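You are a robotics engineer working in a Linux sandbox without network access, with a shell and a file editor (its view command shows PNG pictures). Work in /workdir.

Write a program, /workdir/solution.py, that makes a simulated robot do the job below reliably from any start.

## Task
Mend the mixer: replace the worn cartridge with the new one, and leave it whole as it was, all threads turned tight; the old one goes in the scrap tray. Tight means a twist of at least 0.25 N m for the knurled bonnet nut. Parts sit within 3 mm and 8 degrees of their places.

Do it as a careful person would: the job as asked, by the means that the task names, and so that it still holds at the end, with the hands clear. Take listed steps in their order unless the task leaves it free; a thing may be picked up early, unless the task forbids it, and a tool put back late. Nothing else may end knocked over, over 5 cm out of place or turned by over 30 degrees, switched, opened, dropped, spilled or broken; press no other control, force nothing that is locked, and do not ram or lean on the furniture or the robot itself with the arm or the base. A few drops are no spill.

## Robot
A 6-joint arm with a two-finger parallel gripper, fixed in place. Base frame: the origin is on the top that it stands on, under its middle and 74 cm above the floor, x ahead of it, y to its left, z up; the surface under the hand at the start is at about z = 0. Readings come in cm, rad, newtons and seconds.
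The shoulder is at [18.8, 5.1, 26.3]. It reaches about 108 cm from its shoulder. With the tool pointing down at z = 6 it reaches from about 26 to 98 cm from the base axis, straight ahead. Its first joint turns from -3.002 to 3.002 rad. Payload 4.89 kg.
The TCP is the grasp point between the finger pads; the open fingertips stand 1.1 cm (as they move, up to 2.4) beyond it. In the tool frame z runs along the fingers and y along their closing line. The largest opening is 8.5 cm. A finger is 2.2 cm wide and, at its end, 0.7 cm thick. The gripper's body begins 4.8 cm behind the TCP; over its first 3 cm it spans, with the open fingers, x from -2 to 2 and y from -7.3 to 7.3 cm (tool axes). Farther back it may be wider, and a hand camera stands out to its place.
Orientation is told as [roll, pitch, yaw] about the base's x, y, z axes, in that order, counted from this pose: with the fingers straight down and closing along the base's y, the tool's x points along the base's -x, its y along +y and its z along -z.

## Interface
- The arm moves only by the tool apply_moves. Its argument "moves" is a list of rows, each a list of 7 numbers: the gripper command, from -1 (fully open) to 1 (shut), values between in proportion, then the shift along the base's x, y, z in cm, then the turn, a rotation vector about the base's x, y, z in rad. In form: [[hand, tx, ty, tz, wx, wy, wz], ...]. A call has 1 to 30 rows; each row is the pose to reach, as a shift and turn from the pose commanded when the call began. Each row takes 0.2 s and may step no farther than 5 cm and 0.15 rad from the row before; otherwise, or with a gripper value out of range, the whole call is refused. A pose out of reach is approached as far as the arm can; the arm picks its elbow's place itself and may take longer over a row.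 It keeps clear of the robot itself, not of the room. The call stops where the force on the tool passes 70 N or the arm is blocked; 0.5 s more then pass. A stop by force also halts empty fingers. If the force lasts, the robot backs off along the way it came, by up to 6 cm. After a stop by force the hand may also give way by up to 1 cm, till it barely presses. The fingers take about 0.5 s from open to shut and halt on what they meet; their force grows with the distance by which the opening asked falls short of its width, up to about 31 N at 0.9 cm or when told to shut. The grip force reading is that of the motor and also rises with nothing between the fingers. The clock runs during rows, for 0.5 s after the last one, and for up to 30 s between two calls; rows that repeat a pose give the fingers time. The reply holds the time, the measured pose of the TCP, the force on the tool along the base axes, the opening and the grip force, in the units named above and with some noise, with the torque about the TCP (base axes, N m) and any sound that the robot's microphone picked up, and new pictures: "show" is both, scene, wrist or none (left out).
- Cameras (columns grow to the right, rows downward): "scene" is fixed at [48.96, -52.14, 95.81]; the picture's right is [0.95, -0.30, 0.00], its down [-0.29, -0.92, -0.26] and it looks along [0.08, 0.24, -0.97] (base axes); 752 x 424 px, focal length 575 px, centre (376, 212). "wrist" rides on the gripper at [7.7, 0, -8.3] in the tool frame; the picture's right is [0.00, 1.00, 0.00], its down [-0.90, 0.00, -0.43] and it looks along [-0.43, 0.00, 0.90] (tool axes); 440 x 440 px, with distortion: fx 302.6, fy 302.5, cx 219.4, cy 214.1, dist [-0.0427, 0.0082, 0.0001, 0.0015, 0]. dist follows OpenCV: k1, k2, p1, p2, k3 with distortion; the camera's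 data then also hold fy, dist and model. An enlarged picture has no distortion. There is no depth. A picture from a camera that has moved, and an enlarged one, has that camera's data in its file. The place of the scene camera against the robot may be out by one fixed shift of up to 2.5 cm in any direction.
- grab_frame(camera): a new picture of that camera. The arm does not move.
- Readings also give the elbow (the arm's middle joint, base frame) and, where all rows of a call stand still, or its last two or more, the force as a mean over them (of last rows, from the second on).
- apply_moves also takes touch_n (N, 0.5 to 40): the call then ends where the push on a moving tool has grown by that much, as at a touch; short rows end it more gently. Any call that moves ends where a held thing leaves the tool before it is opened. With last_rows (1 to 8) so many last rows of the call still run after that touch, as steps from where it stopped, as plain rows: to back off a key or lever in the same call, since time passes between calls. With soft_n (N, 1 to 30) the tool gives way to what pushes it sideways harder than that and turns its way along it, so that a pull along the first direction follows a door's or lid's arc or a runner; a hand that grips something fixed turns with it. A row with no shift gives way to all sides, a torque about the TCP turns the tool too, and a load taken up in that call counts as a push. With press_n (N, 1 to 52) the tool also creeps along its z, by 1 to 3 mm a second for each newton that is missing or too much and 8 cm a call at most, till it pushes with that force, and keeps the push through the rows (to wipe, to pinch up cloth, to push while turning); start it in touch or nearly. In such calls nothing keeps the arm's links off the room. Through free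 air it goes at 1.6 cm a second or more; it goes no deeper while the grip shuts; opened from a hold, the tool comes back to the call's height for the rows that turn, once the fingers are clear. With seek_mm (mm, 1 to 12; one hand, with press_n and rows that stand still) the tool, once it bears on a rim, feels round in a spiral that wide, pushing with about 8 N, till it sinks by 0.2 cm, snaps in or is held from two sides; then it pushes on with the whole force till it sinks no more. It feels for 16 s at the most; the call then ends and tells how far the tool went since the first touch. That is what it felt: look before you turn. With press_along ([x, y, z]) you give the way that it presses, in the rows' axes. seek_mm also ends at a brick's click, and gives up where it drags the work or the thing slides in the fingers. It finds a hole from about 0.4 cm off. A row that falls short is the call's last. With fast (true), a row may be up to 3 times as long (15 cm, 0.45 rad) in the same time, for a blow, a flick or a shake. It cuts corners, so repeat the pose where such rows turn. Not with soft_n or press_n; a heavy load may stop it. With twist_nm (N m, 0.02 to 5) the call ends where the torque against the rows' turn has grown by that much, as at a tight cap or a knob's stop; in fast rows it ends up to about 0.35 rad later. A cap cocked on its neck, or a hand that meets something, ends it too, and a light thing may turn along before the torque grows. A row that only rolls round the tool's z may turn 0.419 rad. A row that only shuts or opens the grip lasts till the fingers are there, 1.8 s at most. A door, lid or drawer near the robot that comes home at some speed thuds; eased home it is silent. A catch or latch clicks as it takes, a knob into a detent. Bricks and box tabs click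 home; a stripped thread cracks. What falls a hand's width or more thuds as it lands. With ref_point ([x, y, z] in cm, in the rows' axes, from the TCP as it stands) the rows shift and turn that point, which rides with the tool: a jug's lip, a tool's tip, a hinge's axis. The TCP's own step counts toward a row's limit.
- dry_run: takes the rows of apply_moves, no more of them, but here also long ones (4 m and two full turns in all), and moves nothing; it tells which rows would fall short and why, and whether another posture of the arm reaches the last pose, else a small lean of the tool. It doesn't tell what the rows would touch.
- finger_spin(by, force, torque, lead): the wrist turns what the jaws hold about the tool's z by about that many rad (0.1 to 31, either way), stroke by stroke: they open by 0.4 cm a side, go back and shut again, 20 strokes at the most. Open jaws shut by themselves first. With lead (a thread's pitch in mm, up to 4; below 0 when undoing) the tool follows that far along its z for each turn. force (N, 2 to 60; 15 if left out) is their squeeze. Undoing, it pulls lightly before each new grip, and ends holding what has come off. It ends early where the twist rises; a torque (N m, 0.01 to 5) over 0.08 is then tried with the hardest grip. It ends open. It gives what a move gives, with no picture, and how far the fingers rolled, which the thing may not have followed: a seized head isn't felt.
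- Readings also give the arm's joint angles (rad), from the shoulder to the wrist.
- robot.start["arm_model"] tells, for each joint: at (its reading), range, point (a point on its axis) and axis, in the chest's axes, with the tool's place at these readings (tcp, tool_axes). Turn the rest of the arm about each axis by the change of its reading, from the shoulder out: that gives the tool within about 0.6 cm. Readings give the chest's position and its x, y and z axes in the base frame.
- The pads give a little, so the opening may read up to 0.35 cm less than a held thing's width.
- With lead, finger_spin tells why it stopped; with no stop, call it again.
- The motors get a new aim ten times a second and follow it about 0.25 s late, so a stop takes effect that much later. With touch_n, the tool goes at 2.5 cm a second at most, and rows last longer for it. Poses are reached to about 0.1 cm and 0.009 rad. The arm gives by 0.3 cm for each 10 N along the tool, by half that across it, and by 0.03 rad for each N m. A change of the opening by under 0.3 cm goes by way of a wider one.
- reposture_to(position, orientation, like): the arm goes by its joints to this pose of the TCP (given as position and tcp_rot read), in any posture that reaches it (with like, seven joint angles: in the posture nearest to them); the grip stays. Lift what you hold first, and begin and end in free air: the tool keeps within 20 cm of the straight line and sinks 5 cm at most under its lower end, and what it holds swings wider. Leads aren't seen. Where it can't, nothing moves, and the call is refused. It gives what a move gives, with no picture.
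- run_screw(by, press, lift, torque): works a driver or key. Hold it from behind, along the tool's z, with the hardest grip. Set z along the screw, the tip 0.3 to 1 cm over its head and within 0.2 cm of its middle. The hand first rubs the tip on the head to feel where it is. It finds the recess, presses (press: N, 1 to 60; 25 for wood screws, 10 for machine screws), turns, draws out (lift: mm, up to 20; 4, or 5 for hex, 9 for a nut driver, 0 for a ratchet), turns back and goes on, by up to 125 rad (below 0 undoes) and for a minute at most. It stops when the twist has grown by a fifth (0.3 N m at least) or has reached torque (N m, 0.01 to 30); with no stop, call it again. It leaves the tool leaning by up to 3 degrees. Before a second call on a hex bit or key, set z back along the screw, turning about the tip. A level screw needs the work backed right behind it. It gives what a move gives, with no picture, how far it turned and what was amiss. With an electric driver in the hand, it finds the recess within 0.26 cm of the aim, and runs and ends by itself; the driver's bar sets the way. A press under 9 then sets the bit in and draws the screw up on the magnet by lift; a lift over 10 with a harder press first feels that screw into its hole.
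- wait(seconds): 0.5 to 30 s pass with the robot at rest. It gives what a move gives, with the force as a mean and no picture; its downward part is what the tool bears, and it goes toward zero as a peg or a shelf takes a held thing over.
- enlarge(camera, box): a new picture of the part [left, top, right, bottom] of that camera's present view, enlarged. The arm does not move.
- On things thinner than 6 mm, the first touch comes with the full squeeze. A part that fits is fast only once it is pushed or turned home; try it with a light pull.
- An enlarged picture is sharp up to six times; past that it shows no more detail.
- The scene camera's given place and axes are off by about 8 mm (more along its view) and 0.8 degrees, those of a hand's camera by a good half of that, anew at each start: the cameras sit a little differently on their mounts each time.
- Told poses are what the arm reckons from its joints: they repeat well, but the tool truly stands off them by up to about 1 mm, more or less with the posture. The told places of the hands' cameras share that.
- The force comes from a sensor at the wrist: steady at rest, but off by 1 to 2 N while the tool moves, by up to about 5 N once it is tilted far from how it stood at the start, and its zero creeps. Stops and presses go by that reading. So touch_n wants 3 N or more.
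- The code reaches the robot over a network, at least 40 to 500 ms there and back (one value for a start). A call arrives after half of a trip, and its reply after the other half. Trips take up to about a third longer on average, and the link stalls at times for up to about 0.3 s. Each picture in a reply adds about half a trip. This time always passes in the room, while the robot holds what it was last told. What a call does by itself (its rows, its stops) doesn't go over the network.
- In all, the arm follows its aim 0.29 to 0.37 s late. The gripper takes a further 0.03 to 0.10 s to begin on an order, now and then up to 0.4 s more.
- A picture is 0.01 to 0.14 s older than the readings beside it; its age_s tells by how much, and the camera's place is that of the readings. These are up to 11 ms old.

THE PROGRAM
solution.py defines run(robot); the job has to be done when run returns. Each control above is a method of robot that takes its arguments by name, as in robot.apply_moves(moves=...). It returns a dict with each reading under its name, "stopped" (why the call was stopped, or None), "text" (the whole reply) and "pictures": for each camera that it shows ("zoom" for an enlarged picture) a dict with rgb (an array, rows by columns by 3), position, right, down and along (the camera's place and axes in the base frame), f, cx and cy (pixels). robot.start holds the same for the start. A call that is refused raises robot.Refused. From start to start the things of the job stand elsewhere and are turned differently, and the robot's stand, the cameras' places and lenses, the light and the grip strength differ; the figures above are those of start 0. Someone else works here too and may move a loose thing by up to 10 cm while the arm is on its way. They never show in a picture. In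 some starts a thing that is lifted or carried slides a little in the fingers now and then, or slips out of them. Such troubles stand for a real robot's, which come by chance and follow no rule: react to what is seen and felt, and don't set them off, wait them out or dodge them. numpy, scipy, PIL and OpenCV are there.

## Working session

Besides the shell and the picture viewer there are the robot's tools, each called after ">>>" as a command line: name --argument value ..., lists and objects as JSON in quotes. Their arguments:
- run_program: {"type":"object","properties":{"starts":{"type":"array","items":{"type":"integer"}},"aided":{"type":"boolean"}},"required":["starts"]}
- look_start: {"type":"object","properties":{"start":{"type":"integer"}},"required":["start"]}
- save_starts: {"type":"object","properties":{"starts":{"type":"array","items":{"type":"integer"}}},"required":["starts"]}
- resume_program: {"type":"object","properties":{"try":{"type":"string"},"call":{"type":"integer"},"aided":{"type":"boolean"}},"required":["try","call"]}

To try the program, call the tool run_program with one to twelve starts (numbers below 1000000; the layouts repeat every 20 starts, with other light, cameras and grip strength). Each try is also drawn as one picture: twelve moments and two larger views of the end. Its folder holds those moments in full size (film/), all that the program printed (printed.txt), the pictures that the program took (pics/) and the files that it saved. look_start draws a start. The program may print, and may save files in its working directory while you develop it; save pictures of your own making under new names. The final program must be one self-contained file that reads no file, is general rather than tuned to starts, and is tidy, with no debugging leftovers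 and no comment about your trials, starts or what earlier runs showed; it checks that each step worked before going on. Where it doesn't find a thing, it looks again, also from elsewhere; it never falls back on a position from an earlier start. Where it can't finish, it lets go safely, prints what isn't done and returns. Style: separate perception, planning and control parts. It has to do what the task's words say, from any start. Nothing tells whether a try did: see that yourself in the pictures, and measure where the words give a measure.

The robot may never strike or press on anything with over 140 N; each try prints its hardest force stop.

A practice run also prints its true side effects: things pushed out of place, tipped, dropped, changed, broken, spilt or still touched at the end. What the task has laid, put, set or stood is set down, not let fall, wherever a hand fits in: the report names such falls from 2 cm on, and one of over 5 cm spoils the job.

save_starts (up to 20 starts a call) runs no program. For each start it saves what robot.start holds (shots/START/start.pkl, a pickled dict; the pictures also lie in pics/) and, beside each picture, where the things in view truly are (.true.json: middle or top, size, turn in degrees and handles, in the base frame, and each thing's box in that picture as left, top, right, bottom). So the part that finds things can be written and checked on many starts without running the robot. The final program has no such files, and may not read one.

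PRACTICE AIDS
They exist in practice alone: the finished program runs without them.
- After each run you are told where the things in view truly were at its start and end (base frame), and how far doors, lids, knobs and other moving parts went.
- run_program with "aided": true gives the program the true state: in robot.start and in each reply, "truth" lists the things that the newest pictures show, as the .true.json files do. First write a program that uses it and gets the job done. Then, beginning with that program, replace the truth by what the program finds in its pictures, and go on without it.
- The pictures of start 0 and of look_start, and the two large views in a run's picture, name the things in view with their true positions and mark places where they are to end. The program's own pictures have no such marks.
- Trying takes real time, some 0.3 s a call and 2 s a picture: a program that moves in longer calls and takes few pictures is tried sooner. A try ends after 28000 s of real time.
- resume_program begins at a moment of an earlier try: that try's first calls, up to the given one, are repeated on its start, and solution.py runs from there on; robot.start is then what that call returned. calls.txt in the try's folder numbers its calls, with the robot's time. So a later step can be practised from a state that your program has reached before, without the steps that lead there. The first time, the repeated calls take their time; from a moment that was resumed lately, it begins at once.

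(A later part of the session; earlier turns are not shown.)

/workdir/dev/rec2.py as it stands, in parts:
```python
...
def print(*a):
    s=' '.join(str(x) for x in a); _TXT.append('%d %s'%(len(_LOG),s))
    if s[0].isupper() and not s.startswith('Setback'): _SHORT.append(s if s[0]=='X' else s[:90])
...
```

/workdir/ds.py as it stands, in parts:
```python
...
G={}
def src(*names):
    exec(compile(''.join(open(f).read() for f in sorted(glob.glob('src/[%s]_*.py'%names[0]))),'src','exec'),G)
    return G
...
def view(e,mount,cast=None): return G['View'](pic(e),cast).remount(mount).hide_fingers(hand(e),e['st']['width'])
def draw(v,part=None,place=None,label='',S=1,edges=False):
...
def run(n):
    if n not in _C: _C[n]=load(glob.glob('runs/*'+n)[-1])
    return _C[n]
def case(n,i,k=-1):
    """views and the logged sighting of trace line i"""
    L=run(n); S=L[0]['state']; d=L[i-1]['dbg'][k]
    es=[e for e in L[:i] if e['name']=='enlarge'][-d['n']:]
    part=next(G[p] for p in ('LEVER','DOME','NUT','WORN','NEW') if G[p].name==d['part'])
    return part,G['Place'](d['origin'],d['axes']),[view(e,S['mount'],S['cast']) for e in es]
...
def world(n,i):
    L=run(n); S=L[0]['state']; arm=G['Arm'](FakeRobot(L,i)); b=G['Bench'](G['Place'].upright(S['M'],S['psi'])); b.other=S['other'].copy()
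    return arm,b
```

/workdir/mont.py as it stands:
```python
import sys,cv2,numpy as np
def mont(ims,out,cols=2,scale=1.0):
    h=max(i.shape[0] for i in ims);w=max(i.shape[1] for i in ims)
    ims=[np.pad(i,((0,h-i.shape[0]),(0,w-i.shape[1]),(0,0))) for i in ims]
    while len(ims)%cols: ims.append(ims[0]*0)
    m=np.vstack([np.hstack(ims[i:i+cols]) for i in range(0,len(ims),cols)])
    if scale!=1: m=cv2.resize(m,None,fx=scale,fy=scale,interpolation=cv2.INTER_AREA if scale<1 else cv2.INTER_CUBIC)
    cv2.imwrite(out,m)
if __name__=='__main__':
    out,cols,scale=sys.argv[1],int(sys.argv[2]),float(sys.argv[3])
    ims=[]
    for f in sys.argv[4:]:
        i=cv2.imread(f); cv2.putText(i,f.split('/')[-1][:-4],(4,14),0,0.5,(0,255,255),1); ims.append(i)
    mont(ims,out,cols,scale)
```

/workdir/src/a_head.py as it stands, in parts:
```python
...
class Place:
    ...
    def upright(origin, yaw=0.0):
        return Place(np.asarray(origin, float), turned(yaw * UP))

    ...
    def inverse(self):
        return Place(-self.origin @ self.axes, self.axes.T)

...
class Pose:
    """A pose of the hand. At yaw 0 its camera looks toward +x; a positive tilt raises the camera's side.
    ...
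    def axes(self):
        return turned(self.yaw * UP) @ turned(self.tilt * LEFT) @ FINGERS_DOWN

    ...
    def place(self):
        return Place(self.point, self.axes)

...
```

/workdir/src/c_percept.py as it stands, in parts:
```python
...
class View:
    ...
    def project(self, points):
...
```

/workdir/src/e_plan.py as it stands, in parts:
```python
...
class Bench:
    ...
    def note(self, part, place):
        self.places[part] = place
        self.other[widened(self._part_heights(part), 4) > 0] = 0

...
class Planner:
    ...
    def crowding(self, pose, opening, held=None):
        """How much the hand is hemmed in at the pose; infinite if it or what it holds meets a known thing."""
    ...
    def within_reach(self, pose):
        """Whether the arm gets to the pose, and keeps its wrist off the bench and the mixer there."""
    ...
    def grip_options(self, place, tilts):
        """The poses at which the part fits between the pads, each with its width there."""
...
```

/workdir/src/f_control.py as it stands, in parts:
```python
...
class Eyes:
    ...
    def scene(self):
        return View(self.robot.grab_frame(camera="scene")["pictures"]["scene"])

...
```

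```bash
cd /workdir && for s in 153 154 155 157; do echo == $s; grep -vE ' (pull|twist) ' runs/026_start$s/trace.txt | sed 's/  */ /g' | cut -c1-170 | tail -60; done; cat dev/rec2.py; cat lg.py
```

```text
== 153
27 mixer [ 41.01 -10.16 0. ] -80.0
37 held lever [ 0.06 -0.04 2.61] yaw -80.9 sl 0.8 e0.88 c0.95 
42 held lever [ 0.1 -0.03 2.61] yaw -80.6 sl 0.8 e0.94 c0.95 
57 inj dome [ 41. -10.2 13.4] 0.0
59 held dome [ 0.97 -0.19 3.63] yaw -80.2 sl 17.3 e0.50 c0.89 UNSURE OFF 1.0 true [40.9, -10.0, 10.0] tilt 0
61 Setback with the dome: it slipped out of the fingers.
67 mixer dome [ 40.97 -10.12 8.93] yaw -80.0 sl 0.0 e0.74 c0.98 
76 held dome [ 0. -0.02 2.5 ] yaw -79.9 sl 0.3 e0.81 c0.98 
80 Setback with the dome: it slipped out of the fingers.
86 rest dome [ 4.785e+01 -2.655e+01 2.000e-02] yaw -0.1 sl 0.6 e0.86 c0.98 
104 Setback with the dome: it slipped out of the fingers.
110 rest dome [ 46.11 -21.88 2.51] yaw 6.9 sl 89.9 e0.16 c0.09 UNSURE OFF 18.2 true [50.3, -40.8, 1.2] tilt 180
118 spot dome [ 51.5 -41.2] 0.61 e0.47 c0.86
124 rest dome [ 50.37 -40.91 2.45] yaw -0.0 sl 179.0 e0.66 c0.98 
125 righting 179 [ 49.8 -40.7 2.9] [337. -30. 60.]
137 held dome [-0.22 -0.04 0.51] yaw 67.5 sl 90.2 e0.72 c0.77 
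148 rest dome [ 30.73 -32.01 2.59] yaw -115.5 sl 89.3 e0.67 c0.95 
149 righting 89 [ 29.7 -31.5 3.8] [334. -20. 50.]
163 held dome [-0.43 -0.04 1.26] yaw -115.8 sl 19.4 e0.83 c0.97 
174 rest dome [ 29.35 -32.27 0.05] yaw 0.6 sl 1.3 e0.73 c0.98 
195 held dome [0. 0.01 2.28] yaw -86.2 sl 0.1 e0.88 c0.98 
244 held nut [-0. -0.03 2.36] yaw 125.7 sl 0.2 e0.85 c0.84 
245 dry [ 29. -32.7 2.4] -6.28 0.0 would fall short: row 7, 8 (row 7: joint 6 at its end (1 is at the shoulder); short by 0.4 cm and 0.419 rad; another posture of the arm
250 Setback with the nut: it slipped out of the fingers.
256 rest nut [ 31.81 -24.76 2.41] yaw 113.1 sl 92.8 e0.25 c0.01 UNSURE OFF 11.4 true [41.0, -17.1, 0.8] tilt 180
264 spot nut [ 41. -18.7] 0.33 e0.43 c0.52
264 spot nut [ 41. -14.2] 0.11 e0.42 c0.53
264 spot nut [ 43. -23.2] 0.1 e0.29 c0.13
264 spot nut [45. -7.7] 0.09 e0.54 c0.15
264 spot nut [ 36.5 -12.7] 0.09 e0.39 c0.17
264 spot nut [ 46. -12.2] 0.09 e0.53 c0.15
270 rest nut [ 41.13 -17.25 1.42] yaw -4.5 sl 179.4 e0.46 c0.40 UNSURE 
276 rest nut [ 41.15 -17.27 1.53] yaw 4.6 sl 179.3 e0.53 c0.62 UNSURE 
283 rest nut [ 41.98 -10.21 2.27] yaw 93.2 sl 90.2 e0.27 c0.07 UNSURE OFF 7.3 true [41.0, -17.1, 0.8] tilt 180
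308 spot nut [56. -8.7] 0.88 e0.40 c0.01
308 spot nut [38.5 20.3] 0.53 e0.35 c0.02
308 spot nut [26.5 9.8] 0.5 e0.40 c0.01
308 spot nut [46.5 13.3] 0.5 e0.46 c0.01
308 spot nut [23.5 6.3] 0.49 e0.39 c0.01
308 spot nut [ 73.5 -13.7] 0.48 e0.43 c0.02
314 rest nut [56.29 -9.47 2.34] yaw -24.9 sl 91.1 e0.23 c0.02 UNSURE OFF 16.6 true [41.0, -17.1, 0.8] tilt 180
321 rest nut [47.81 11.93 2.26] yaw 110.6 sl 87.9 e0.29 c0.01 UNSURE OFF 30.3 true [41.0, -17.1, 0.8] tilt 180
328 rest nut [ 75.47 -13.45 2.21] yaw 31.6 sl 83.5 e0.42 c0.02 UNSURE OFF 35.0 true [41.0, -17.1, 0.8] tilt 180
333 mixer nut [ 40.96 -10.1 9.97] yaw -80.0 sl 0.1 e0.41 c0.38 UNSURE OFF 12.1 true [41.0, -17.1, 0.8] tilt 180
333 Stopped, since the nut is nowhere to be seen. Not done: undo the bonnet nut; put the worn cartridge in the scrap tray; fit the new cartridge; tighten the bonnet nut; 
== 154
27 mixer [ 47.91 -31.14 0. ] -79.9
33 held lever [-0.05 -0. 2.52] yaw -79.6 sl 0.3 e0.80 c0.94 
37 inj lever [ 42.4 -31.4 18.9] 5.5
38 Setback with the lever: it slipped out of the fingers.
44 mixer lever [ 47.23 -31.38 11.24] yaw 74.4 sl 78.6 e0.32 c0.94 UNSURE OFF 9.0 true [41.5, -31.7, 1.8] tilt 90
50 rest lever [ 40.25 -28.34 1.86] yaw -48.7 sl 89.7 e0.44 c0.96 UNSURE OFF 0.3 true [41.5, -31.7, 1.8] tilt 90
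58 spot lever [ 40.9 -30.6] 0.29 e0.42 c0.98
58 spot lever [ 43.9 -34.1] 0.13 e0.42 c0.98
58 spot lever [ 49.9 -43.1] 0.11 e0.29 c0.81
58 spot lever [ 57.4 -41.6] 0.1 e0.36 c0.20
58 spot lever [ 37.9 -27.1] 0.1 e0.31 c0.88
58 spot lever [ 52.9 -39.6] 0.08 e0.33 c0.90
64 rest lever [ 40.27 -28.31 1.98] yaw -47.6 sl 90.2 e0.55 c0.99 OFF 0.3 true [41.5, -31.7, 1.8] tilt 90
64 Stopped, since the lever lies where the hand cannot get at it. Not done: take off the lever; take off the dome; undo the bonnet nut; put the worn cartridge in the scra
== 155
27 mixer [ 40.9 -24.19 0. ] -79.9
33 held lever [-0.07 -0.01 2.58] yaw -79.7 sl 0.6 e0.86 c0.96 
38 held lever [-0.03 0. 2.57] yaw -79.6 sl 0.6 e0.92 c0.96 
40 inj lever [ 31.3 -35.4 14.8] 14.8
41 Setback with the lever: it slipped out of the fingers.
47 rest lever [ 25.88 -35.98 2.51] yaw -5.7 sl 179.8 e0.10 c0.20 UNSURE OFF 11.5 true [29.4, -24.8, 1.3] tilt 180
55 spot lever [ 29.9 -27.2] 0.29 e0.73 c0.98
61 rest lever [ 30.04 -27.96 2.45] yaw 99.7 sl 179.4 e0.70 c0.99 
62 righting 179 [ 29.3 -28.1 3.5] [370. -30. 60.]
71 held lever [-0.16 -0.05 1.32] yaw 38.5 sl 90.2 e0.88 c0.97 
81 rest lever [ 25.44 -37. 1.91] yaw 39.4 sl 90.4 e0.69 c0.98 
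82 righting 90 [ 25.2 -36.8 3.5] [309. 0. 70.]
94 held lever [-0.39 -0.07 1.69] yaw 77.2 sl 19.7 e0.91 c0.89 
104 rest lever [ 2.295e+01 -3.967e+01 -1.000e-02] yaw 148.4 sl 0.4 e0.49 c0.52 UNSURE OFF 4.7 true [24.8, -37.1, 1.3] tilt 0
112 spot lever [ 24.4 -38.2] 0.34 e0.69 c0.97
118 rest lever [ 22.92 -39.64 0.05] yaw 52.5 sl 0.5 e0.73 c0.95 
131 held lever [-0.08 -0.03 2.56] yaw 52.6 sl 0.4 e0.87 c0.96 
142 held dome [-0. -0.01 2.3 ] yaw -79.7 sl 0.3 e0.75 c0.98 
145 inj dome [ 40.9 -24.2 18.6] 0.0
146 Setback with the dome: it slipped out of the fingers.
152 mixer dome [ 40.9 -24.15 9. ] yaw -79.9 sl 0.3 e0.76 c0.99 
161 held dome [-0. 0.03 2.37] yaw -79.7 sl 0.4 e0.83 c0.98 
166 held dome [ 0.11 -0.02 2.29] yaw -109.8 sl 0.3 e0.84 c0.98 
214 held nut [-0. -0.02 2.32] yaw 110.3 sl 0.1 e0.90 c0.82 
218 spot refused [ 43.4 -44.7 2.3]
221 held nut [ 0. -0.02 2.32] yaw 80.2 sl 0.2 e0.87 c0.67 
235 held worn [ 0. -0.02 5.99] yaw -80.0 sl 0.3 e0.74 c0.96 
238 inj worn cartridge [ 60. -37.1 25.2] 23.1
239 Setback with the worn cartridge: it slipped out of the fingers.
245 rest worn [ 58.7 -37.81 1.74] yaw 47.9 sl 90.1 e0.17 c0.84 UNSURE OFF 8.6 true [54.4, -34.9, 3.3] tilt 0
253 spot worn cartridge [ 54.4 -34.7] 0.42 e0.64 c0.89
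259 rest worn [ 54.37 -34.92 -0.06] yaw 24.4 sl 0.3 e0.78 c0.99 
272 held worn [0. 0.01 5.93] yaw -79.5 sl 0.1 e0.69 c0.99 
275 held worn [-0. -0.06 5.99] yaw 40.2 sl 0.3 e0.68 c0.99 
290 rest worn [ 63.68 -39.6 0.24] yaw -36.1 sl 0.4 e0.71 c0.89 OFF 0.4 true [63.5, -39.5, 3.7] tilt 0
290 spot new cartridge [25.9 -6.7] 0.32 e0.16 c0.77
290 spot new cartridge [ 50.9 -29.7] 0.22 e0.62 c0.79
297 rest new c [ 51.53 -30.08 -0.11] yaw -120.9 sl 0.3 e0.87 c0.95 
319 held new c [-0. -0.02 7.12] yaw -79.8 sl 0.4 e0.91 c0.96 
325 inj new cartridge [ 41. -24.2 17.2] 0.1
326 Setback with the new cartridge: it slipped out of the fingers.
331 mixer new c [ 40.87 -23.94 9.25] yaw -78.1 sl 20.9 e0.88 c0.98 
332 righting 21 [ 40.8 -23.4 16.2] [102. 20. 40.]
341 Setback with the new cartridge: the fingers shut to 0.0 cm and not to 0.9 cm.
348 mixer new c [ 40.87 -23.95 9.28] yaw -78.0 sl 20.8 e0.88 c0.98 
349 righting 21 [ 40.8 -23.4 16.3] [102. 20. 40.]
357 Setback with the new cartridge: the fingers shut to 0.0 cm and not to 0.9 cm.
364 mixer new c [ 40.9 -23.94 9.24] yaw -78.3 sl 20.8 e0.89 c0.98 
365 righting 21 [ 40.8 -23.4 16.2] [102. 20. 40.]
373 Setback with the new cartridge: the fingers shut to 0.0 cm and not to 0.9 cm.
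380 mixer new c [ 40.85 -23.92 9.27] yaw -78.4 sl 21.6 e0.89 c0.97 
381 righting 22 [ 40.7 -23.4 16.2] [102. 20. 40.]
386 Setback with the new cartridge: the fingers shut to 0.0 cm and not to 0.9 cm.
393 mixer new c [ 40.86 -23.94 9.3 ] yaw -77.3 sl 21.9 e0.90 c0.98 
394 righting 22 [ 40.7 -23.4 16.3] [103. 20. 40.]
400 Setback with the new cartridge: the fingers shut to 0.0 cm and not to 0.9 cm.
400 Stopped, since too many setbacks with the new cartridge. Not done: fit the new cartridge; tighten the bonnet nut; fit the dome; fit the lever.
== 157
334 held lever [0.02 0.06 1.67] yaw 20.0 sl 91.1 e0.83 c0.96 
338 Setback with the lever: it does not stay upright.
344 rest lever [ 29.03 -39.61 1.95] yaw 20.2 sl 91.2 e0.60 c0.99 
345 righting 91 [ 29.2 -40.1 3.4] [-70. 10. 10.]
357 held lever [ 0.12 -0.04 1.7 ] yaw 21.3 sl 90.8 e0.83 c0.96 
367 rest lever [ 28.99 -39.64 1.9 ] yaw 20.2 sl 89.8 e0.63 c0.96 
368 righting 90 [ 29.2 -40.2 3.3] [-70. 10. 10.]
382 held lever [0.23 0.04 1.66] yaw 19.8 sl 88.8 e0.81 c0.96 
392 rest lever [ 29.01 -39.49 1.92] yaw 19.8 sl 90.7 e0.59 c0.99 
393 righting 91 [ 29.2 -40. 3.4] [-70. 10. 10.]
404 held lever [ 0.14 -0.03 1.66] yaw 20.7 sl 90.6 e0.85 c0.96 
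414 rest lever [ 29.03 -39.53 1.85] yaw 19.3 sl 92.5 e0.59 c0.97 
415 righting 92 [ 29.2 -40.1 3.4] [-71. 10. 10.]
429 held lever [0.06 0.02 1.74] yaw 19.3 sl 91.2 e0.85 c0.96 
439 rest lever [ 29.03 -39.64 1.78] yaw 19.1 sl 89.5 e0.64 c0.96 
440 righting 89 [ 29.2 -40.2 3.3] [-71. 10. 10.]
454 held lever [ 0.21 -0.01 1.68] yaw 19.1 sl 90.2 e0.86 c0.96 
464 rest lever [ 29.11 -39.54 1.85] yaw 18.0 sl 89.7 e0.60 c0.97 
465 righting 90 [ 29.3 -40.1 3.3] [-72. 10. 10.]
477 held lever [ 0.12 -0.01 1.98] yaw 18.8 sl 90.7 e0.87 c0.96 
481 Setback with the lever: it does not stay upright.
487 rest lever [ 29.01 -39.52 1.92] yaw 17.8 sl 89.8 e0.58 c0.97 
488 righting 90 [ 29.2 -40. 3.3] [-72. 10. 10.]
499 held lever [ 0.16 -0.04 1.61] yaw 18.9 sl 90.5 e0.90 c0.96 
509 rest lever [ 29.02 -39.46 1.99] yaw 17.1 sl 89.8 e0.66 c0.97 
510 righting 90 [ 29.2 -40. 3.4] [-73. 10. 10.]
522 held lever [ 0.19 -0.05 1.72] yaw 17.9 sl 90.5 e0.84 c0.96 
532 rest lever [ 29.03 -39.46 1.84] yaw 17.0 sl 89.4 e0.63 c0.97 
533 righting 89 [ 29.2 -40. 3.3] [-73. 10. 10.]
547 held lever [0.25 0.01 1.84] yaw 17.0 sl 88.7 e0.85 c0.96 
557 rest lever [ 29.02 -39.41 1.78] yaw 17.1 sl 89.8 e0.67 c0.97 
558 righting 90 [ 29.2 -39.9 3.3] [-73. 10. 10.]
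572 held lever [ 0.15 -0.03 1.64] yaw 17.8 sl 90.2 e0.83 c0.96 
582 rest lever [ 29.04 -39.4 1.87] yaw 16.1 sl 89.4 e0.66 c0.94 
583 righting 89 [ 29.2 -39.9 3.3] [-74. 10. 10.]
594 held lever [ 0.18 -0.02 1.63] yaw 17.1 sl 90.3 e0.85 c0.96 
604 rest lever [ 29.03 -39.35 1.89] yaw 15.9 sl 89.8 e0.63 c0.96 
605 righting 90 [ 29.2 -39.9 3.3] [-74. 10. 10.]
619 held lever [ 0.13 -0.01 1.62] yaw 17.1 sl 90.4 e0.85 c0.96 
623 Setback with the lever: it does not stay upright.
629 rest lever [ 29.05 -39.41 1.85] yaw 15.8 sl 89.5 e0.64 c0.96 
630 righting 90 [ 29.2 -39.9 3.3] [-74. 10. 10.]
639 held lever [0.23 0.04 1.57] yaw 15.8 sl 88.9 e0.80 c0.96 
649 rest lever [ 29.07 -39.37 1.87] yaw 15.8 sl 89.5 e0.65 c0.97 
650 righting 89 [ 29.2 -39.9 3.3] [-74. 10. 10.]
662 held lever [ 0.21 -0. 1.55] yaw 15.7 sl 88.9 e0.86 c0.96 
672 rest lever [ 29.02 -39.36 1.96] yaw 15.3 sl 90.7 e0.63 c0.97 
673 righting 91 [ 29.2 -39.9 3.4] [-75. 10. 10.]
685 held lever [ 0.16 -0.03 1.66] yaw 16.4 sl 90.7 e0.93 c0.96 
695 rest lever [ 29.04 -39.36 1.8 ] yaw 15.2 sl 89.4 e0.70 c0.96 
696 righting 89 [ 29.2 -39.9 3.3] [-75. 10. 10.]
708 held lever [0.13 0.03 1.64] yaw 15.2 sl 89.0 e0.89 c0.96 
718 rest lever [ 29.02 -39.45 1.87] yaw 15.4 sl 89.4 e0.66 c0.96 
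719 righting 89 [ 29.2 -40. 3.3] [-75. 10. 10.]
733 held lever [ 0.17 -0.01 1.57] yaw 16.4 sl 89.9 e0.89 c0.96 
743 rest lever [ 29.03 -39.38 1.89] yaw 15.5 sl 89.9 e0.65 c0.98 
744 righting 90 [ 29.2 -39.9 3.3] [-75. 10. 10.]
756 held lever [ 0.18 -0.01 1.64] yaw 16.5 sl 90.7 e0.85 c0.96 
760 Setback with the lever: it does not stay upright.
760 Stopped, since too many setbacks with the lever. Not done: take off the lever; take off the dome; undo the bonnet nut; put the worn cartridge in the scrap tray; fit t


import pickle as _pickle, traceback as _tb, time as _time, builtins as _bi
_LOG=[]; _TXT=[]; _SHORT=[]
def print(*a):
    s=' '.join(str(x) for x in a); _TXT.append('%d %s'%(len(_LOG),s))
    if s[0].isupper() and not s.startswith('Setback'): _SHORT.append(s if s[0]=='X' else s[:90])
def _tr(part,s):
    for t in _LOG[-1]['reply'].get('truth') or []:
        if part.name in t['name'] and 'leaflet' not in t['name'] and (part is not NUT or 'bonnet' in t['name']):
            d=np.linalg.norm(np.array(t['centre'])-s.place(part.middle))
            return '' if d<.3 and abs(t.get('tilt',0)-math.degrees(s.place.slant))<4 else 'OFF %.1f true %s tilt %s'%(d,t['centre'],t.get('tilt'))
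    return '-'
def dbg(kind,part,s,views,hand=None):
    pl=s.place if hand is None else hand.inverse@s.place
    print(kind,part.name[:5],pl.origin.round(2),'yaw %.1f sl %.1f e%.2f c%.2f'%(math.degrees(s.place.yaw),math.degrees(s.place.slant),s.edges,s.colour),'' if s.sure else 'UNSURE',_tr(part,s))
    _LOG[-1].setdefault('dbg',[]).append(dict(kind=kind,part=part.name,origin=s.place.origin,axes=s.place.axes,edges=s.edges,colour=s.colour,n=len(views)))
class _Rec:
    def __init__(s, robot):
        s._r=robot; s.start=robot.start; s.Refused=robot.Refused; s.tag=''; s.fitter=None; s._add('start',{},robot.start)
    def _add(s,name,kw,r):
        r2=dict(r); r2['pictures']={k:dict(v,rgb=cv2.imencode('.png',v['rgb'])[1]) for k,v in (r.get('pictures') or {}).items()}
        st=[f.name for f in _tb.extract_stack()[:-2] if f.filename==_Rec.__init__.__code__.co_filename]
        _LOG.append(dict(name=name,kw=kw,reply=r2,tag=s.tag,stack=st,cpu=_time.process_time()))
    def __getattr__(s,name):
        f=getattr(s._r,name)
        def g(**kw):
            r=f(**kw); s._add(name,kw,r); return r
        return g
_run=run
def run(robot):
    rec=_Rec(robot)
    try: _run(rec)
    except Exception: print('X',_tb.format_exc()[-900:])
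    finally:
        if rec.fitter:
            b=rec.fitter.bench; e=rec.fitter.hand.eyes
            _LOG[0]['state']=dict(M=b.mixer.origin,psi=b.mixer.yaw,mount=e.mount,cast=e.cast,other=b.other,known=b.known(None))
        _pickle.dump(_LOG,open('log.pkl','wb')); open('trace.txt','w').write('\n'.join(_TXT)+'\n')
        _bi.print(' '.join(_SHORT),'cpu %d'%_time.process_time())
import pickle,glob,cv2,numpy as np,math
from scipy.spatial.transform import Rotation as Rot
from mont import mont
R0=np.diag([-1.,1,-1])
def load(d):
    L=pickle.load(open(glob.glob(d+'/**/log.pkl',recursive=True)[0],'rb'))
    last=None
    for e in L:
        if 'position' in e['reply']: last=e['reply']
        e['st']=last
    return L
def pic(e,k=None):
    ps=e['reply']['pictures']; p=dict(ps[k] if k else list(ps.values())[-1]); p['rgb']=cv2.imdecode(p['rgb'],1); return p
def bgr(e,label=None,k=None):
    im=pic(e,k)['rgb'][:,:,::-1].copy(); cv2.putText(im,label or e['tag'],(4,14),0,.5,(0,255,255),1); return im
def truth(e,name):
    for x in e['reply'].get('truth') or []:
        if name in x['name'] and 'leaflet' not in x['name'] : return x
def tool(e): return np.array(e['st']['position']),Rot.from_euler('xyz',e['st']['tcp_rot']).as_matrix()@R0
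def inhand(L):
    for i,e in enumerate(L):
        if e['tag'].startswith('hand'):
            t=truth(e,e['tag'].split()[1]); p,R=tool(e)
            if t: print(i,e['tag'],np.round(R.T@(np.array(t['centre'])-p),2),'yaw',round((t['yaw']-90-math.degrees(e['st']['tcp_rot'][2])+45)%90-45),'tilt',t['tilt'],'w',e['st']['width'])
def show(L,a,b):
    for i in range(a,min(b,len(L))):
        e=L[i]; r=e['reply']
        if 'position' in r: print(i,'/'.join(e['stack'][-4:-1]),'t',r['time'],'p',*r['position'],'r',*r['tcp_rot'],'F',*r.get('mean force',r['force']),'M',*r['moment'],'w',r['width'],(r['stopped'] or '')[10:50],r.get('heard') or '')
        else: print(i,e['name'],e['tag'],'/'.join(e['stack'][-3:]))
def classes(v):
    o=np.zeros(v.rgb.shape,np.float32)
    for n,c in (('bench',(0,110,0)),('red',(0,0,255)),('orange',(0,128,255)),('blue',(255,0,0)),('brass',(0,255,255))): o+=v.colour(n)[...,None]*c
    return np.clip(o,0,255).astype(np.uint8)
def calib(L,G):
    s=G['View'](pic([e for e in L if e['tag']=='survey'][0]))
    sc,m,y=G['find_plate'](s,G['Grid'](s.centre,40,.4),np.radians(np.arange(0,180,6)))
    vs=[G['View'](pic(e)) for e in L if e['tag']=='cal']
    cast=np.median([G['View'](pic(e)).cast for e in L if e['tag']=='survey'],0)
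    return (*G['calibrate'](vs,m,y),cast,vs)
def tt(L,a,b,*names):
    for i in range(a,min(b,len(L))):
        e=L[i]; r=e['reply']; T=[truth(e,n) or {} for n in names]
        if 'position' in r: print(i,'/'.join([s for s in e['stack'] if s not in('run','bring','g','_send','glide','try_move')][-2:]),*r['position'],'r',*np.degrees(r['tcp_rot']).round(1),'F',*r['force'],'w',r['width'],(r['stopped'] or '')[22:30],r.get('heard') or '',*[(*t.get('centre',[]),t.get('yaw'),t.get('tilt')) for t in T])
```

```bash
cd /workdir && head -24 runs/026_start157/trace.txt | sed 's/  */ /g' | cut -c1-220; cat tr2.py | head -60; cat tp.py | head -40
```

```text
27 mixer [ 40.91 -24.17 0. ] -80.0
36 held lever [-0.01 0.02 2.55] yaw -79.4 sl 0.6 e0.91 c0.95 
40 inj lever [ 36.3 -30.3 18.9] 7.7
41 Setback with the lever: it slipped out of the fingers.
47 mixer lever [ 41.96 -24.82 11.51] yaw 176.5 sl 60.3 e0.32 c0.93 UNSURE OFF 13.2 true [33.0, -33.2, 1.3] tilt 180
53 rest lever [ 30.14 -34.48 2.54] yaw 23.4 sl 179.6 e0.71 c0.99 
54 righting 180 [ 30.6 -35.5 3.2] [293. 50. -40.]
63 dry [ 29.4 -37.4 3. ] -0.52 -0.7 would fall short: row 8 (row 8: the arm would meet the robot's body; short by 1.4 cm and 0.0 rad; no clear posture reaches the last pose from here; it does with the tool turned by [0.0
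64 dry [ 31.2 -43.7 3. ] 0.0 -0.7 would fall short: row 8 (row 8: the arm would meet the robot's body; short by 1.4 cm and 0.0 rad; no clear posture reaches the last pose from here; it does with the tool turned by [0.105
68 held lever [ 0.3 -0.03 1.58] yaw 23.4 sl 82.1 e0.65 c0.67 OFF 0.2 true [39.0, -47.3, 12.6] tilt 90
79 rest lever [ 35.84 -47.27 1.88] yaw 22.1 sl 90.5 e0.59 c0.96 
80 righting 91 [ 36. -47.8 3.4] [-68. 10. 10.]
89 held lever [ 0.21 -0.01 1.66] yaw 22.4 sl 90.7 e0.88 c0.96 
99 rest lever [ 28.97 -39.64 1.92] yaw 21.9 sl 90.9 e0.59 c0.99 
100 righting 91 [ 29.2 -40.2 3.4] [-68. 10. 10.]
112 held lever [ 0.15 -0.04 1.71] yaw 22.7 sl 90.6 e0.83 c0.96 
122 rest lever [ 29. -39.64 1.92] yaw 21.3 sl 90.9 e0.57 c0.98 
123 righting 91 [ 29.2 -40.2 3.4] [-69. 10. 10.]
137 held lever [ 0.13 -0.03 1.62] yaw 22.4 sl 90.6 e0.83 c0.96 
147 rest lever [ 29.05 -39.72 1.88] yaw 20.9 sl 91.5 e0.65 c0.98 
148 righting 91 [ 29.2 -40.2 3.4] [-69. 10. 10.]
162 held lever [0.04 0. 1.7 ] yaw 21.4 sl 90.8 e0.91 c0.96 
172 rest lever [ 29.08 -39.68 1.92] yaw 21.5 sl 90.1 e0.59 c0.99 
173 righting 90 [ 29.3 -40.2 3.4] [-68. 10. 10.]
from ds import *
import sys
from multiprocessing import Pool
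src('a-e'); G['print']=lambda *a:None
def job(n):
    L=run(n); out=[]
    for i,e in enumerate(L):
        for d in e.get('dbg',[]):
            if d['kind']!='rest' or d['edges']<.28 or d['colour']<.4: continue
            p,pl,vs=case(n,i+1); t0=time.time()
            s=G['find_resting'](p,vs,np.array(e['st']['position']),3.); t=truth(e,'bonnet' if p.name=='nut' else p.name)
            if not t: continue
            off=np.linalg.norm(s.place(p.middle)-t['centre']); dt=abs(t['tilt']-math.degrees(s.place.slant))
            out.append((off<.45 and dt<5,p.name[:5],t['tilt'],n[-2:],i+1,s.edges,s.colour,G['openness'](p,s.place,vs),off,time.time()-t0))
    _C.clear(); return out
from ds import _C
with Pool(2) as P: R=sum(P.map(job,[os.path.basename(d) for d in sorted(glob.glob('runs/'+sys.argv[1]))]),[])
pickle.dump(R,open('v/rest.pkl','wb'))
f=lambda r:r[5]+.5*r[6]+.4*r[7]
for ok in (True,False):
    rr=sorted([r for r in R if r[0]==ok],key=f,reverse=not ok); print(ok,len(rr))
    for r in rr[:14]: print('  %s t%d %s:%d e%.2f c%.2f o%.2f off%.1f %.0fs'%r[1:],'=%.2f'%f(r))
from ds import *
import sys
from multiprocessing import Pool
from ds import _C
src('a-e'); G['print']=lambda *a:None
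def job(n):
    L=run(n); k=0
    for i,e in enumerate(L):
        for d in e.get('dbg',[]):
            if d['kind']!='rest' or d['edges']>.6 or d['colour']<.5: continue
            p,pl,vs=case(n,i+1); t0=time.time()
            s=G['replace'](G['appraise'](p,pl,vs),surroundings=G['openness'](p,pl,vs))
            if s.sure: continue
            t=truth(e,'bonnet' if p.name=='nut' else p.name) or dict(centre=[0,0,0],tilt=-1); off=lambda s:np.linalg.norm(s.place(p.middle)-t['centre'])
            r=G['find_propped'](p,vs,s) if s.surroundings>.5 else s; k+=s.surroundings>.5
            if r.sure or off(s)<1.5: print(n[:3],n[9:],i+1,p.name[:5],'was e%.2f s%.2f off %.1f'%(s.edges,s.surroundings,off(s)),'> e%.2f'%r.edges,r.sure,'off %.2f'%off(r),round(math.degrees(r.place.slant)),t['tilt'],'%.0fs'%(time.time()-t0),flush=True)
    _C.clear(); return k
with Pool(2) as P: print('tried',sum(P.map(job,[os.path.basename(d) for g in sys.argv[1:] for d in sorted(glob.glob('runs/'+g))],1)))
```

View /workdir/runs/026_start157/film.png

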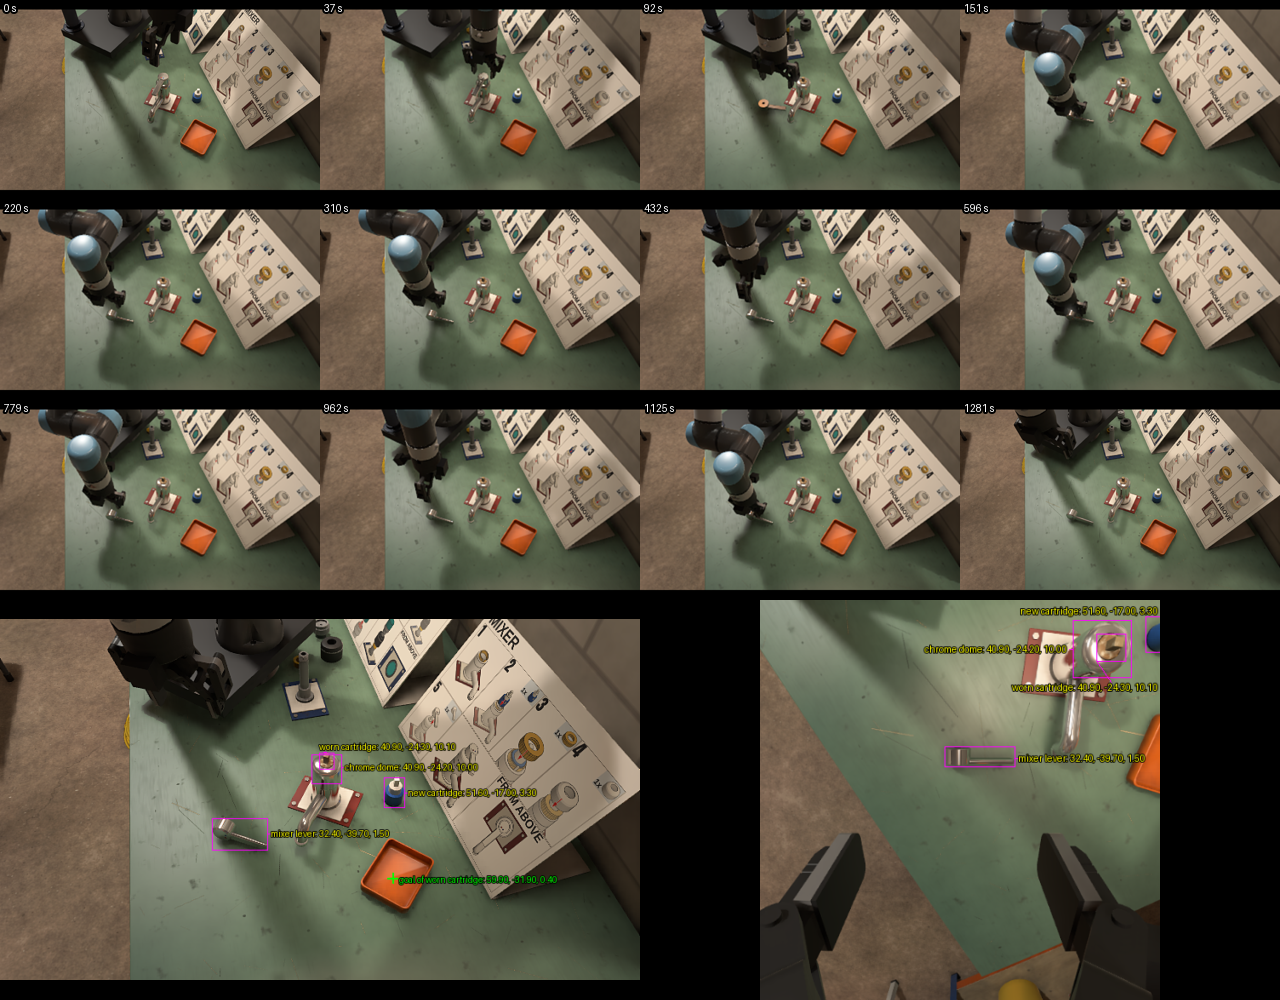

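```bash
cd /workdir && cat ds.py; ls *.py
```

```text
# dataset helpers on the aided recordings
import glob,pickle,os,time
from lg import *
G={}
def src(*names):
    exec(compile(''.join(open(f).read() for f in sorted(glob.glob('src/[%s]_*.py'%names[0]))),'src','exec'),G)
    return G
def runs():
    out=[]
    for d in sorted(glob.glob('runs/01[01]*')):
        L=load(d); c='v/cal_%s.pkl'%os.path.basename(d)
        if not os.path.exists(c):
            V=G['View']; s=V(pic([e for e in L if e['tag']=='survey'][0]))
            sc,m,y=G['find_plate'](s,G['Grid'](s.camera.origin,40,.4),np.radians(np.arange(0,180,6)))
            cast=np.median([V(pic(e)).cast for e in L if e['tag']=='survey'],0)
            r=G['calibrate']([V(pic(e)) for e in L if e['tag']=='cal'],m,y)
            pickle.dump((r[0].origin,r[0].yaw,r[1],cast),open(c,'wb'))
        out.append((d[-2:],L,*pickle.load(open(c,'rb'))))
    return out
def hand(e): return G['Place'](*tool(e))
def view(e,mount,cast=None): return G['View'](pic(e),cast).remount(mount).hide_fingers(hand(e),e['st']['width'])
def draw(v,part=None,place=None,label='',S=1,edges=False):
    im=np.clip((v.rgb[:,:,::-1]/255)**.7*255,0,255).astype(np.uint8).copy(); im[v.clear==0]=im[v.clear==0]//2+np.uint8([40,0,40])
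    im=cv2.resize(im,None,fx=S,fy=S,interpolation=cv2.INTER_CUBIC)
    if edges:
        for p in v.edges.pixels:
            q=np.clip(((p+.5)*S).astype(int),0,len(im)-1); im[q[1],q[0]]=(255,255,0)
    if part is not None:
        _,px,n=G['outline'](part,place,v); ok=v.edges.nearest(px,n,max(1.3,.05*v.scale(place.origin)))[1]
        for p,o in zip(px,ok): cv2.circle(im,tuple(int(x) for x in ((p+.5)*S-.5)*16),16,(0,255,0) if o else (0,0,255),-1,cv2.LINE_AA,4)
    cv2.putText(im,label,(4,14),0,.5,(0,255,255),1); return im
_C={}
def run(n):
    if n not in _C: _C[n]=load(glob.glob('runs/*'+n)[-1])
    return _C[n]
def case(n,i,k=-1):
    """views and the logged sighting of trace line i"""
    L=run(n); S=L[0]['state']; d=L[i-1]['dbg'][k]
    es=[e for e in L[:i] if e['name']=='enlarge'][-d['n']:]
    part=next(G[p] for p in ('LEVER','DOME','NUT','WORN','NEW') if G[p].name==d['part'])
    return part,G['Place'](d['origin'],d['axes']),[view(e,S['mount'],S['cast']) for e in es]
class FakeRobot:
    Refused=ValueError
    def __init__(s,L,i):
        s.start=dict(L[0]['reply']); s.start.update({k:v for k,v in L[i]['st'].items() if k!='pictures'})
    def dry_run(s,**k): return {'text':'every row is in reach'}
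def world(n,i):
    L=run(n); S=L[0]['state']; arm=G['Arm'](FakeRobot(L,i)); b=G['Bench'](G['Place'].upright(S['M'],S['psi'])); b.other=S['other'].copy()
    return arm,b
ck.py
ds.py
ed.py
lg.py
mont.py
solution.py
t.py
tcal.py
tdim.py
thand.py
tl.py
tm.py
tp.py
tplate.py
tr2.py
trest.py
```

```bash
cd /workdir && cat > t.py <<'E'
from ds import *
src('a-g'); G['print']=lambda *a:None
for n,i in (('026_start157',99),('026_start155',81)):
    arm,b=world(n,i); p,pl,vs=case(n,i); pl=G['settled'](p,pl); b.note(p,pl)
    P=G['Planner'](b,arm,p,None)
    tilts=np.radians(np.arange(-40,71,10)); Pose=G['Pose']; hp=G['hand_points']
    print(n,pl.axes.round(2))
    for pose,w in P.grip_options(pl,tilts):
        held=pose.place.inverse@pl; o=[]
        for t in tilts:
            h=Pose(np.zeros(3),0.,t).place; a=h@held; low=a(p.hull)[:,2].min()
            if a.slant<.45: o.append((round(math.degrees(t)),round(math.degrees(a.slant)),round(low-h(hp(4.))[:,2].min(),2)))
        print(round(math.degrees(pose.yaw)),round(math.degrees(pose.tilt)),'crowd %.1f'%P.crowding(pose,w+1.8),P.within_reach(pose),o)
E
python t.py
```

```text
026_start157 [[ 0.92  0.13  0.37]
 [ 0.37  0.04 -0.93]
 [-0.13  0.99 -0.02]]
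-68 -30 crowd 0.5 True []
-68 -20 crowd 0.5 True []
-68 -10 crowd 0.4 True []
-68 0 crowd 0.4 True []
-68 10 crowd 0.0 True []
112 -10 crowd 0.0 False [(60, 21, np.float64(0.39)), (70, 11, np.float64(0.65))]
112 0 crowd 0.4 False [(70, 21, np.float64(0.35))]
112 10 crowd 0.4 False []
112 20 crowd 0.5 False []
112 30 crowd 0.5 False []
112 50 crowd 0.2 False []
112 60 crowd 0.0 False []
112 70 crowd 0.0 False []
026_start155 [[ 0.76 -0.1  -0.64]
 [ 0.63 -0.1   0.77]
 [-0.14 -0.99 -0.01]]
129 -30 crowd 0.0 True []
129 -20 crowd 0.0 True []
129 -10 crowd 0.0 True []
129 0 crowd 0.0 True []
129 10 crowd 0.0 True []
309 -10 crowd 0.0 True [(60, 20, np.float64(0.4)), (70, 10, np.float64(0.66))]
309 0 crowd 0.0 True [(70, 20, np.float64(0.36))]
309 10 crowd 0.0 True []
309 20 crowd 0.0 True []
309 30 crowd 0.0 True []
309 50 crowd 0.0 True []
309 60 crowd 0.0 True []
309 70 crowd 0.0 False []
```

```bash
cd /workdir && cat > t.py <<'E'
from ds import *
src('a-g'); G['print']=lambda *a:None
ims=[]
for n,i in (('026_start153',270),('026_start153',276),('026_start154',64)):
    arm,b=world(n,i); p,pl,vs=case(n,i)
    for v in vs:
        im=draw(v,p,pl,'%s %d'%(n[-3:],i))
        for z,c in ((7.5,(255,0,0)),(5,(255,0,255))):
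            px=v.project(b.mixer(np.array([(2.7,-1.1,z),(13.5,-1.1,z),(13.5,1.1,z),(2.7,1.1,z)])))
            cv2.polylines(im,[px.round().astype(np.int32)],True,c,1)
        ims.append(cv2.resize(im,(440,440)))
cv2.imwrite('v/u153.png',np.vstack([np.hstack(ims[:3]),np.hstack(ims[3:6])]))
E
python t.py; ls runs/026_start153/film | head -20; for d in runs/0{18,19,24,25,26}_*; do awk '/ inj /{k=1} /slipped/{if(!k)n++; k=0} END{printf "%d ", n}' $d/trace.txt; done
```

```text
00_0s.png
01_19s.png
02_61s.png
03_85s.png
04_111s.png
05_141s.png
06_203s.png
07_255s.png
08_317s.png
09_400s.png
10_584s.png
11_674s.png
0 0 0 2 0 1 0 1 0 0 0 0 1 0 0 0 0 0 0 0 0 0 0 1 0 0 2 0 0 2 0 4 0 0 2 0 1 0 0 0 0 1 1 2 0 0 0 1 0 3 2 3 1 0 3 0 0 0 0 2 
```

View /workdir/v/u153.png

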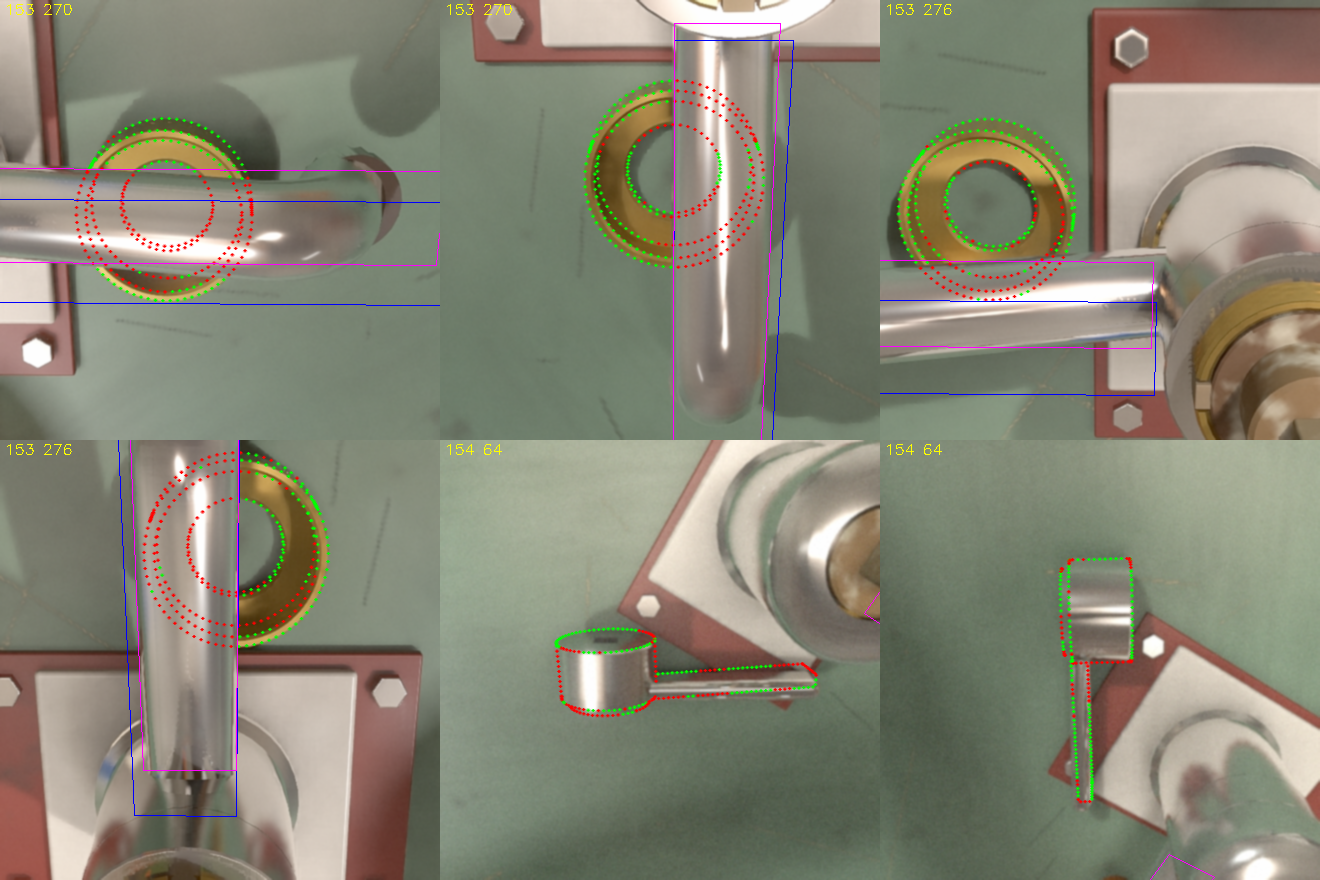

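```bash
cd /workdir && cat > t.py <<'E'
from ds import *
src('a-g'); G['print']=lambda *a:None
# the most side-on views of the spout in the recorded runs
C=[]
for d in sorted(glob.glob('runs/026_*')):
    n=os.path.basename(d); L=run(n); S=L[0]['state']; M=G['Place'].upright(S['M'],S['psi'])
    for i,e in enumerate(L):
        if e['name']=='grab_frame' and 'wrist' in e['reply']['pictures']:
            p=e['reply']['pictures']['wrist']; c=M.inverse(np.array(p['position'])); t=M(np.array([8.,0,4]))-p['position']
            if t@p['along']/np.linalg.norm(t)>.86: C.append((abs(c[1])/(c[2]-5),n,i))
C.sort(reverse=True); print(C[:6]); ims=[]
for _,n,i in C[:4]:
    L=run(n); S=L[0]['state']; M=G['Place'].upright(S['M'],S['psi']); v=view(L[i],S['mount'],S['cast'])
    a,z=np.meshgrid(np.arange(-1,15,.025),np.arange(10,0,-.025))
    im=G['sample'](v.rgb,v.project(M(np.dstack([a,0*a,z]))))[:,:,::-1]; im=((im/255)**.6*255).astype(np.uint8).copy()
    for k in range(0,11,1): cv2.line(im,(0,400-40*k),(640,400-40*k),(255,0,0),1) if k%2==0 else None; cv2.putText(im,str(k),(2,398-40*k),0,.4,(0,0,255))
    for k in range(0,15,2): cv2.putText(im,str(k),(40+40*k,395),0,.4,(0,0,255)); cv2.line(im,(40+40*k,0),(40+40*k,400),(255,0,0),1)
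    ims.append(im)
cv2.imwrite('v/spout.png',np.vstack([np.hstack(ims[:2]),np.hstack(ims[2:])]))
E
python t.py
```

```text
[(np.float64(1.1078549845098031), '026_start158', 2), (np.float64(1.0570913550723988), '026_start158', 317), (np.float64(0.87353396603478), '026_start156', 91), (np.float64(0.83739347121921), '026_start131', 534), (np.float64(0.7400738225407985), '026_start132', 123), (np.float64(0.7372148216458035), '026_start152', 80)]
```

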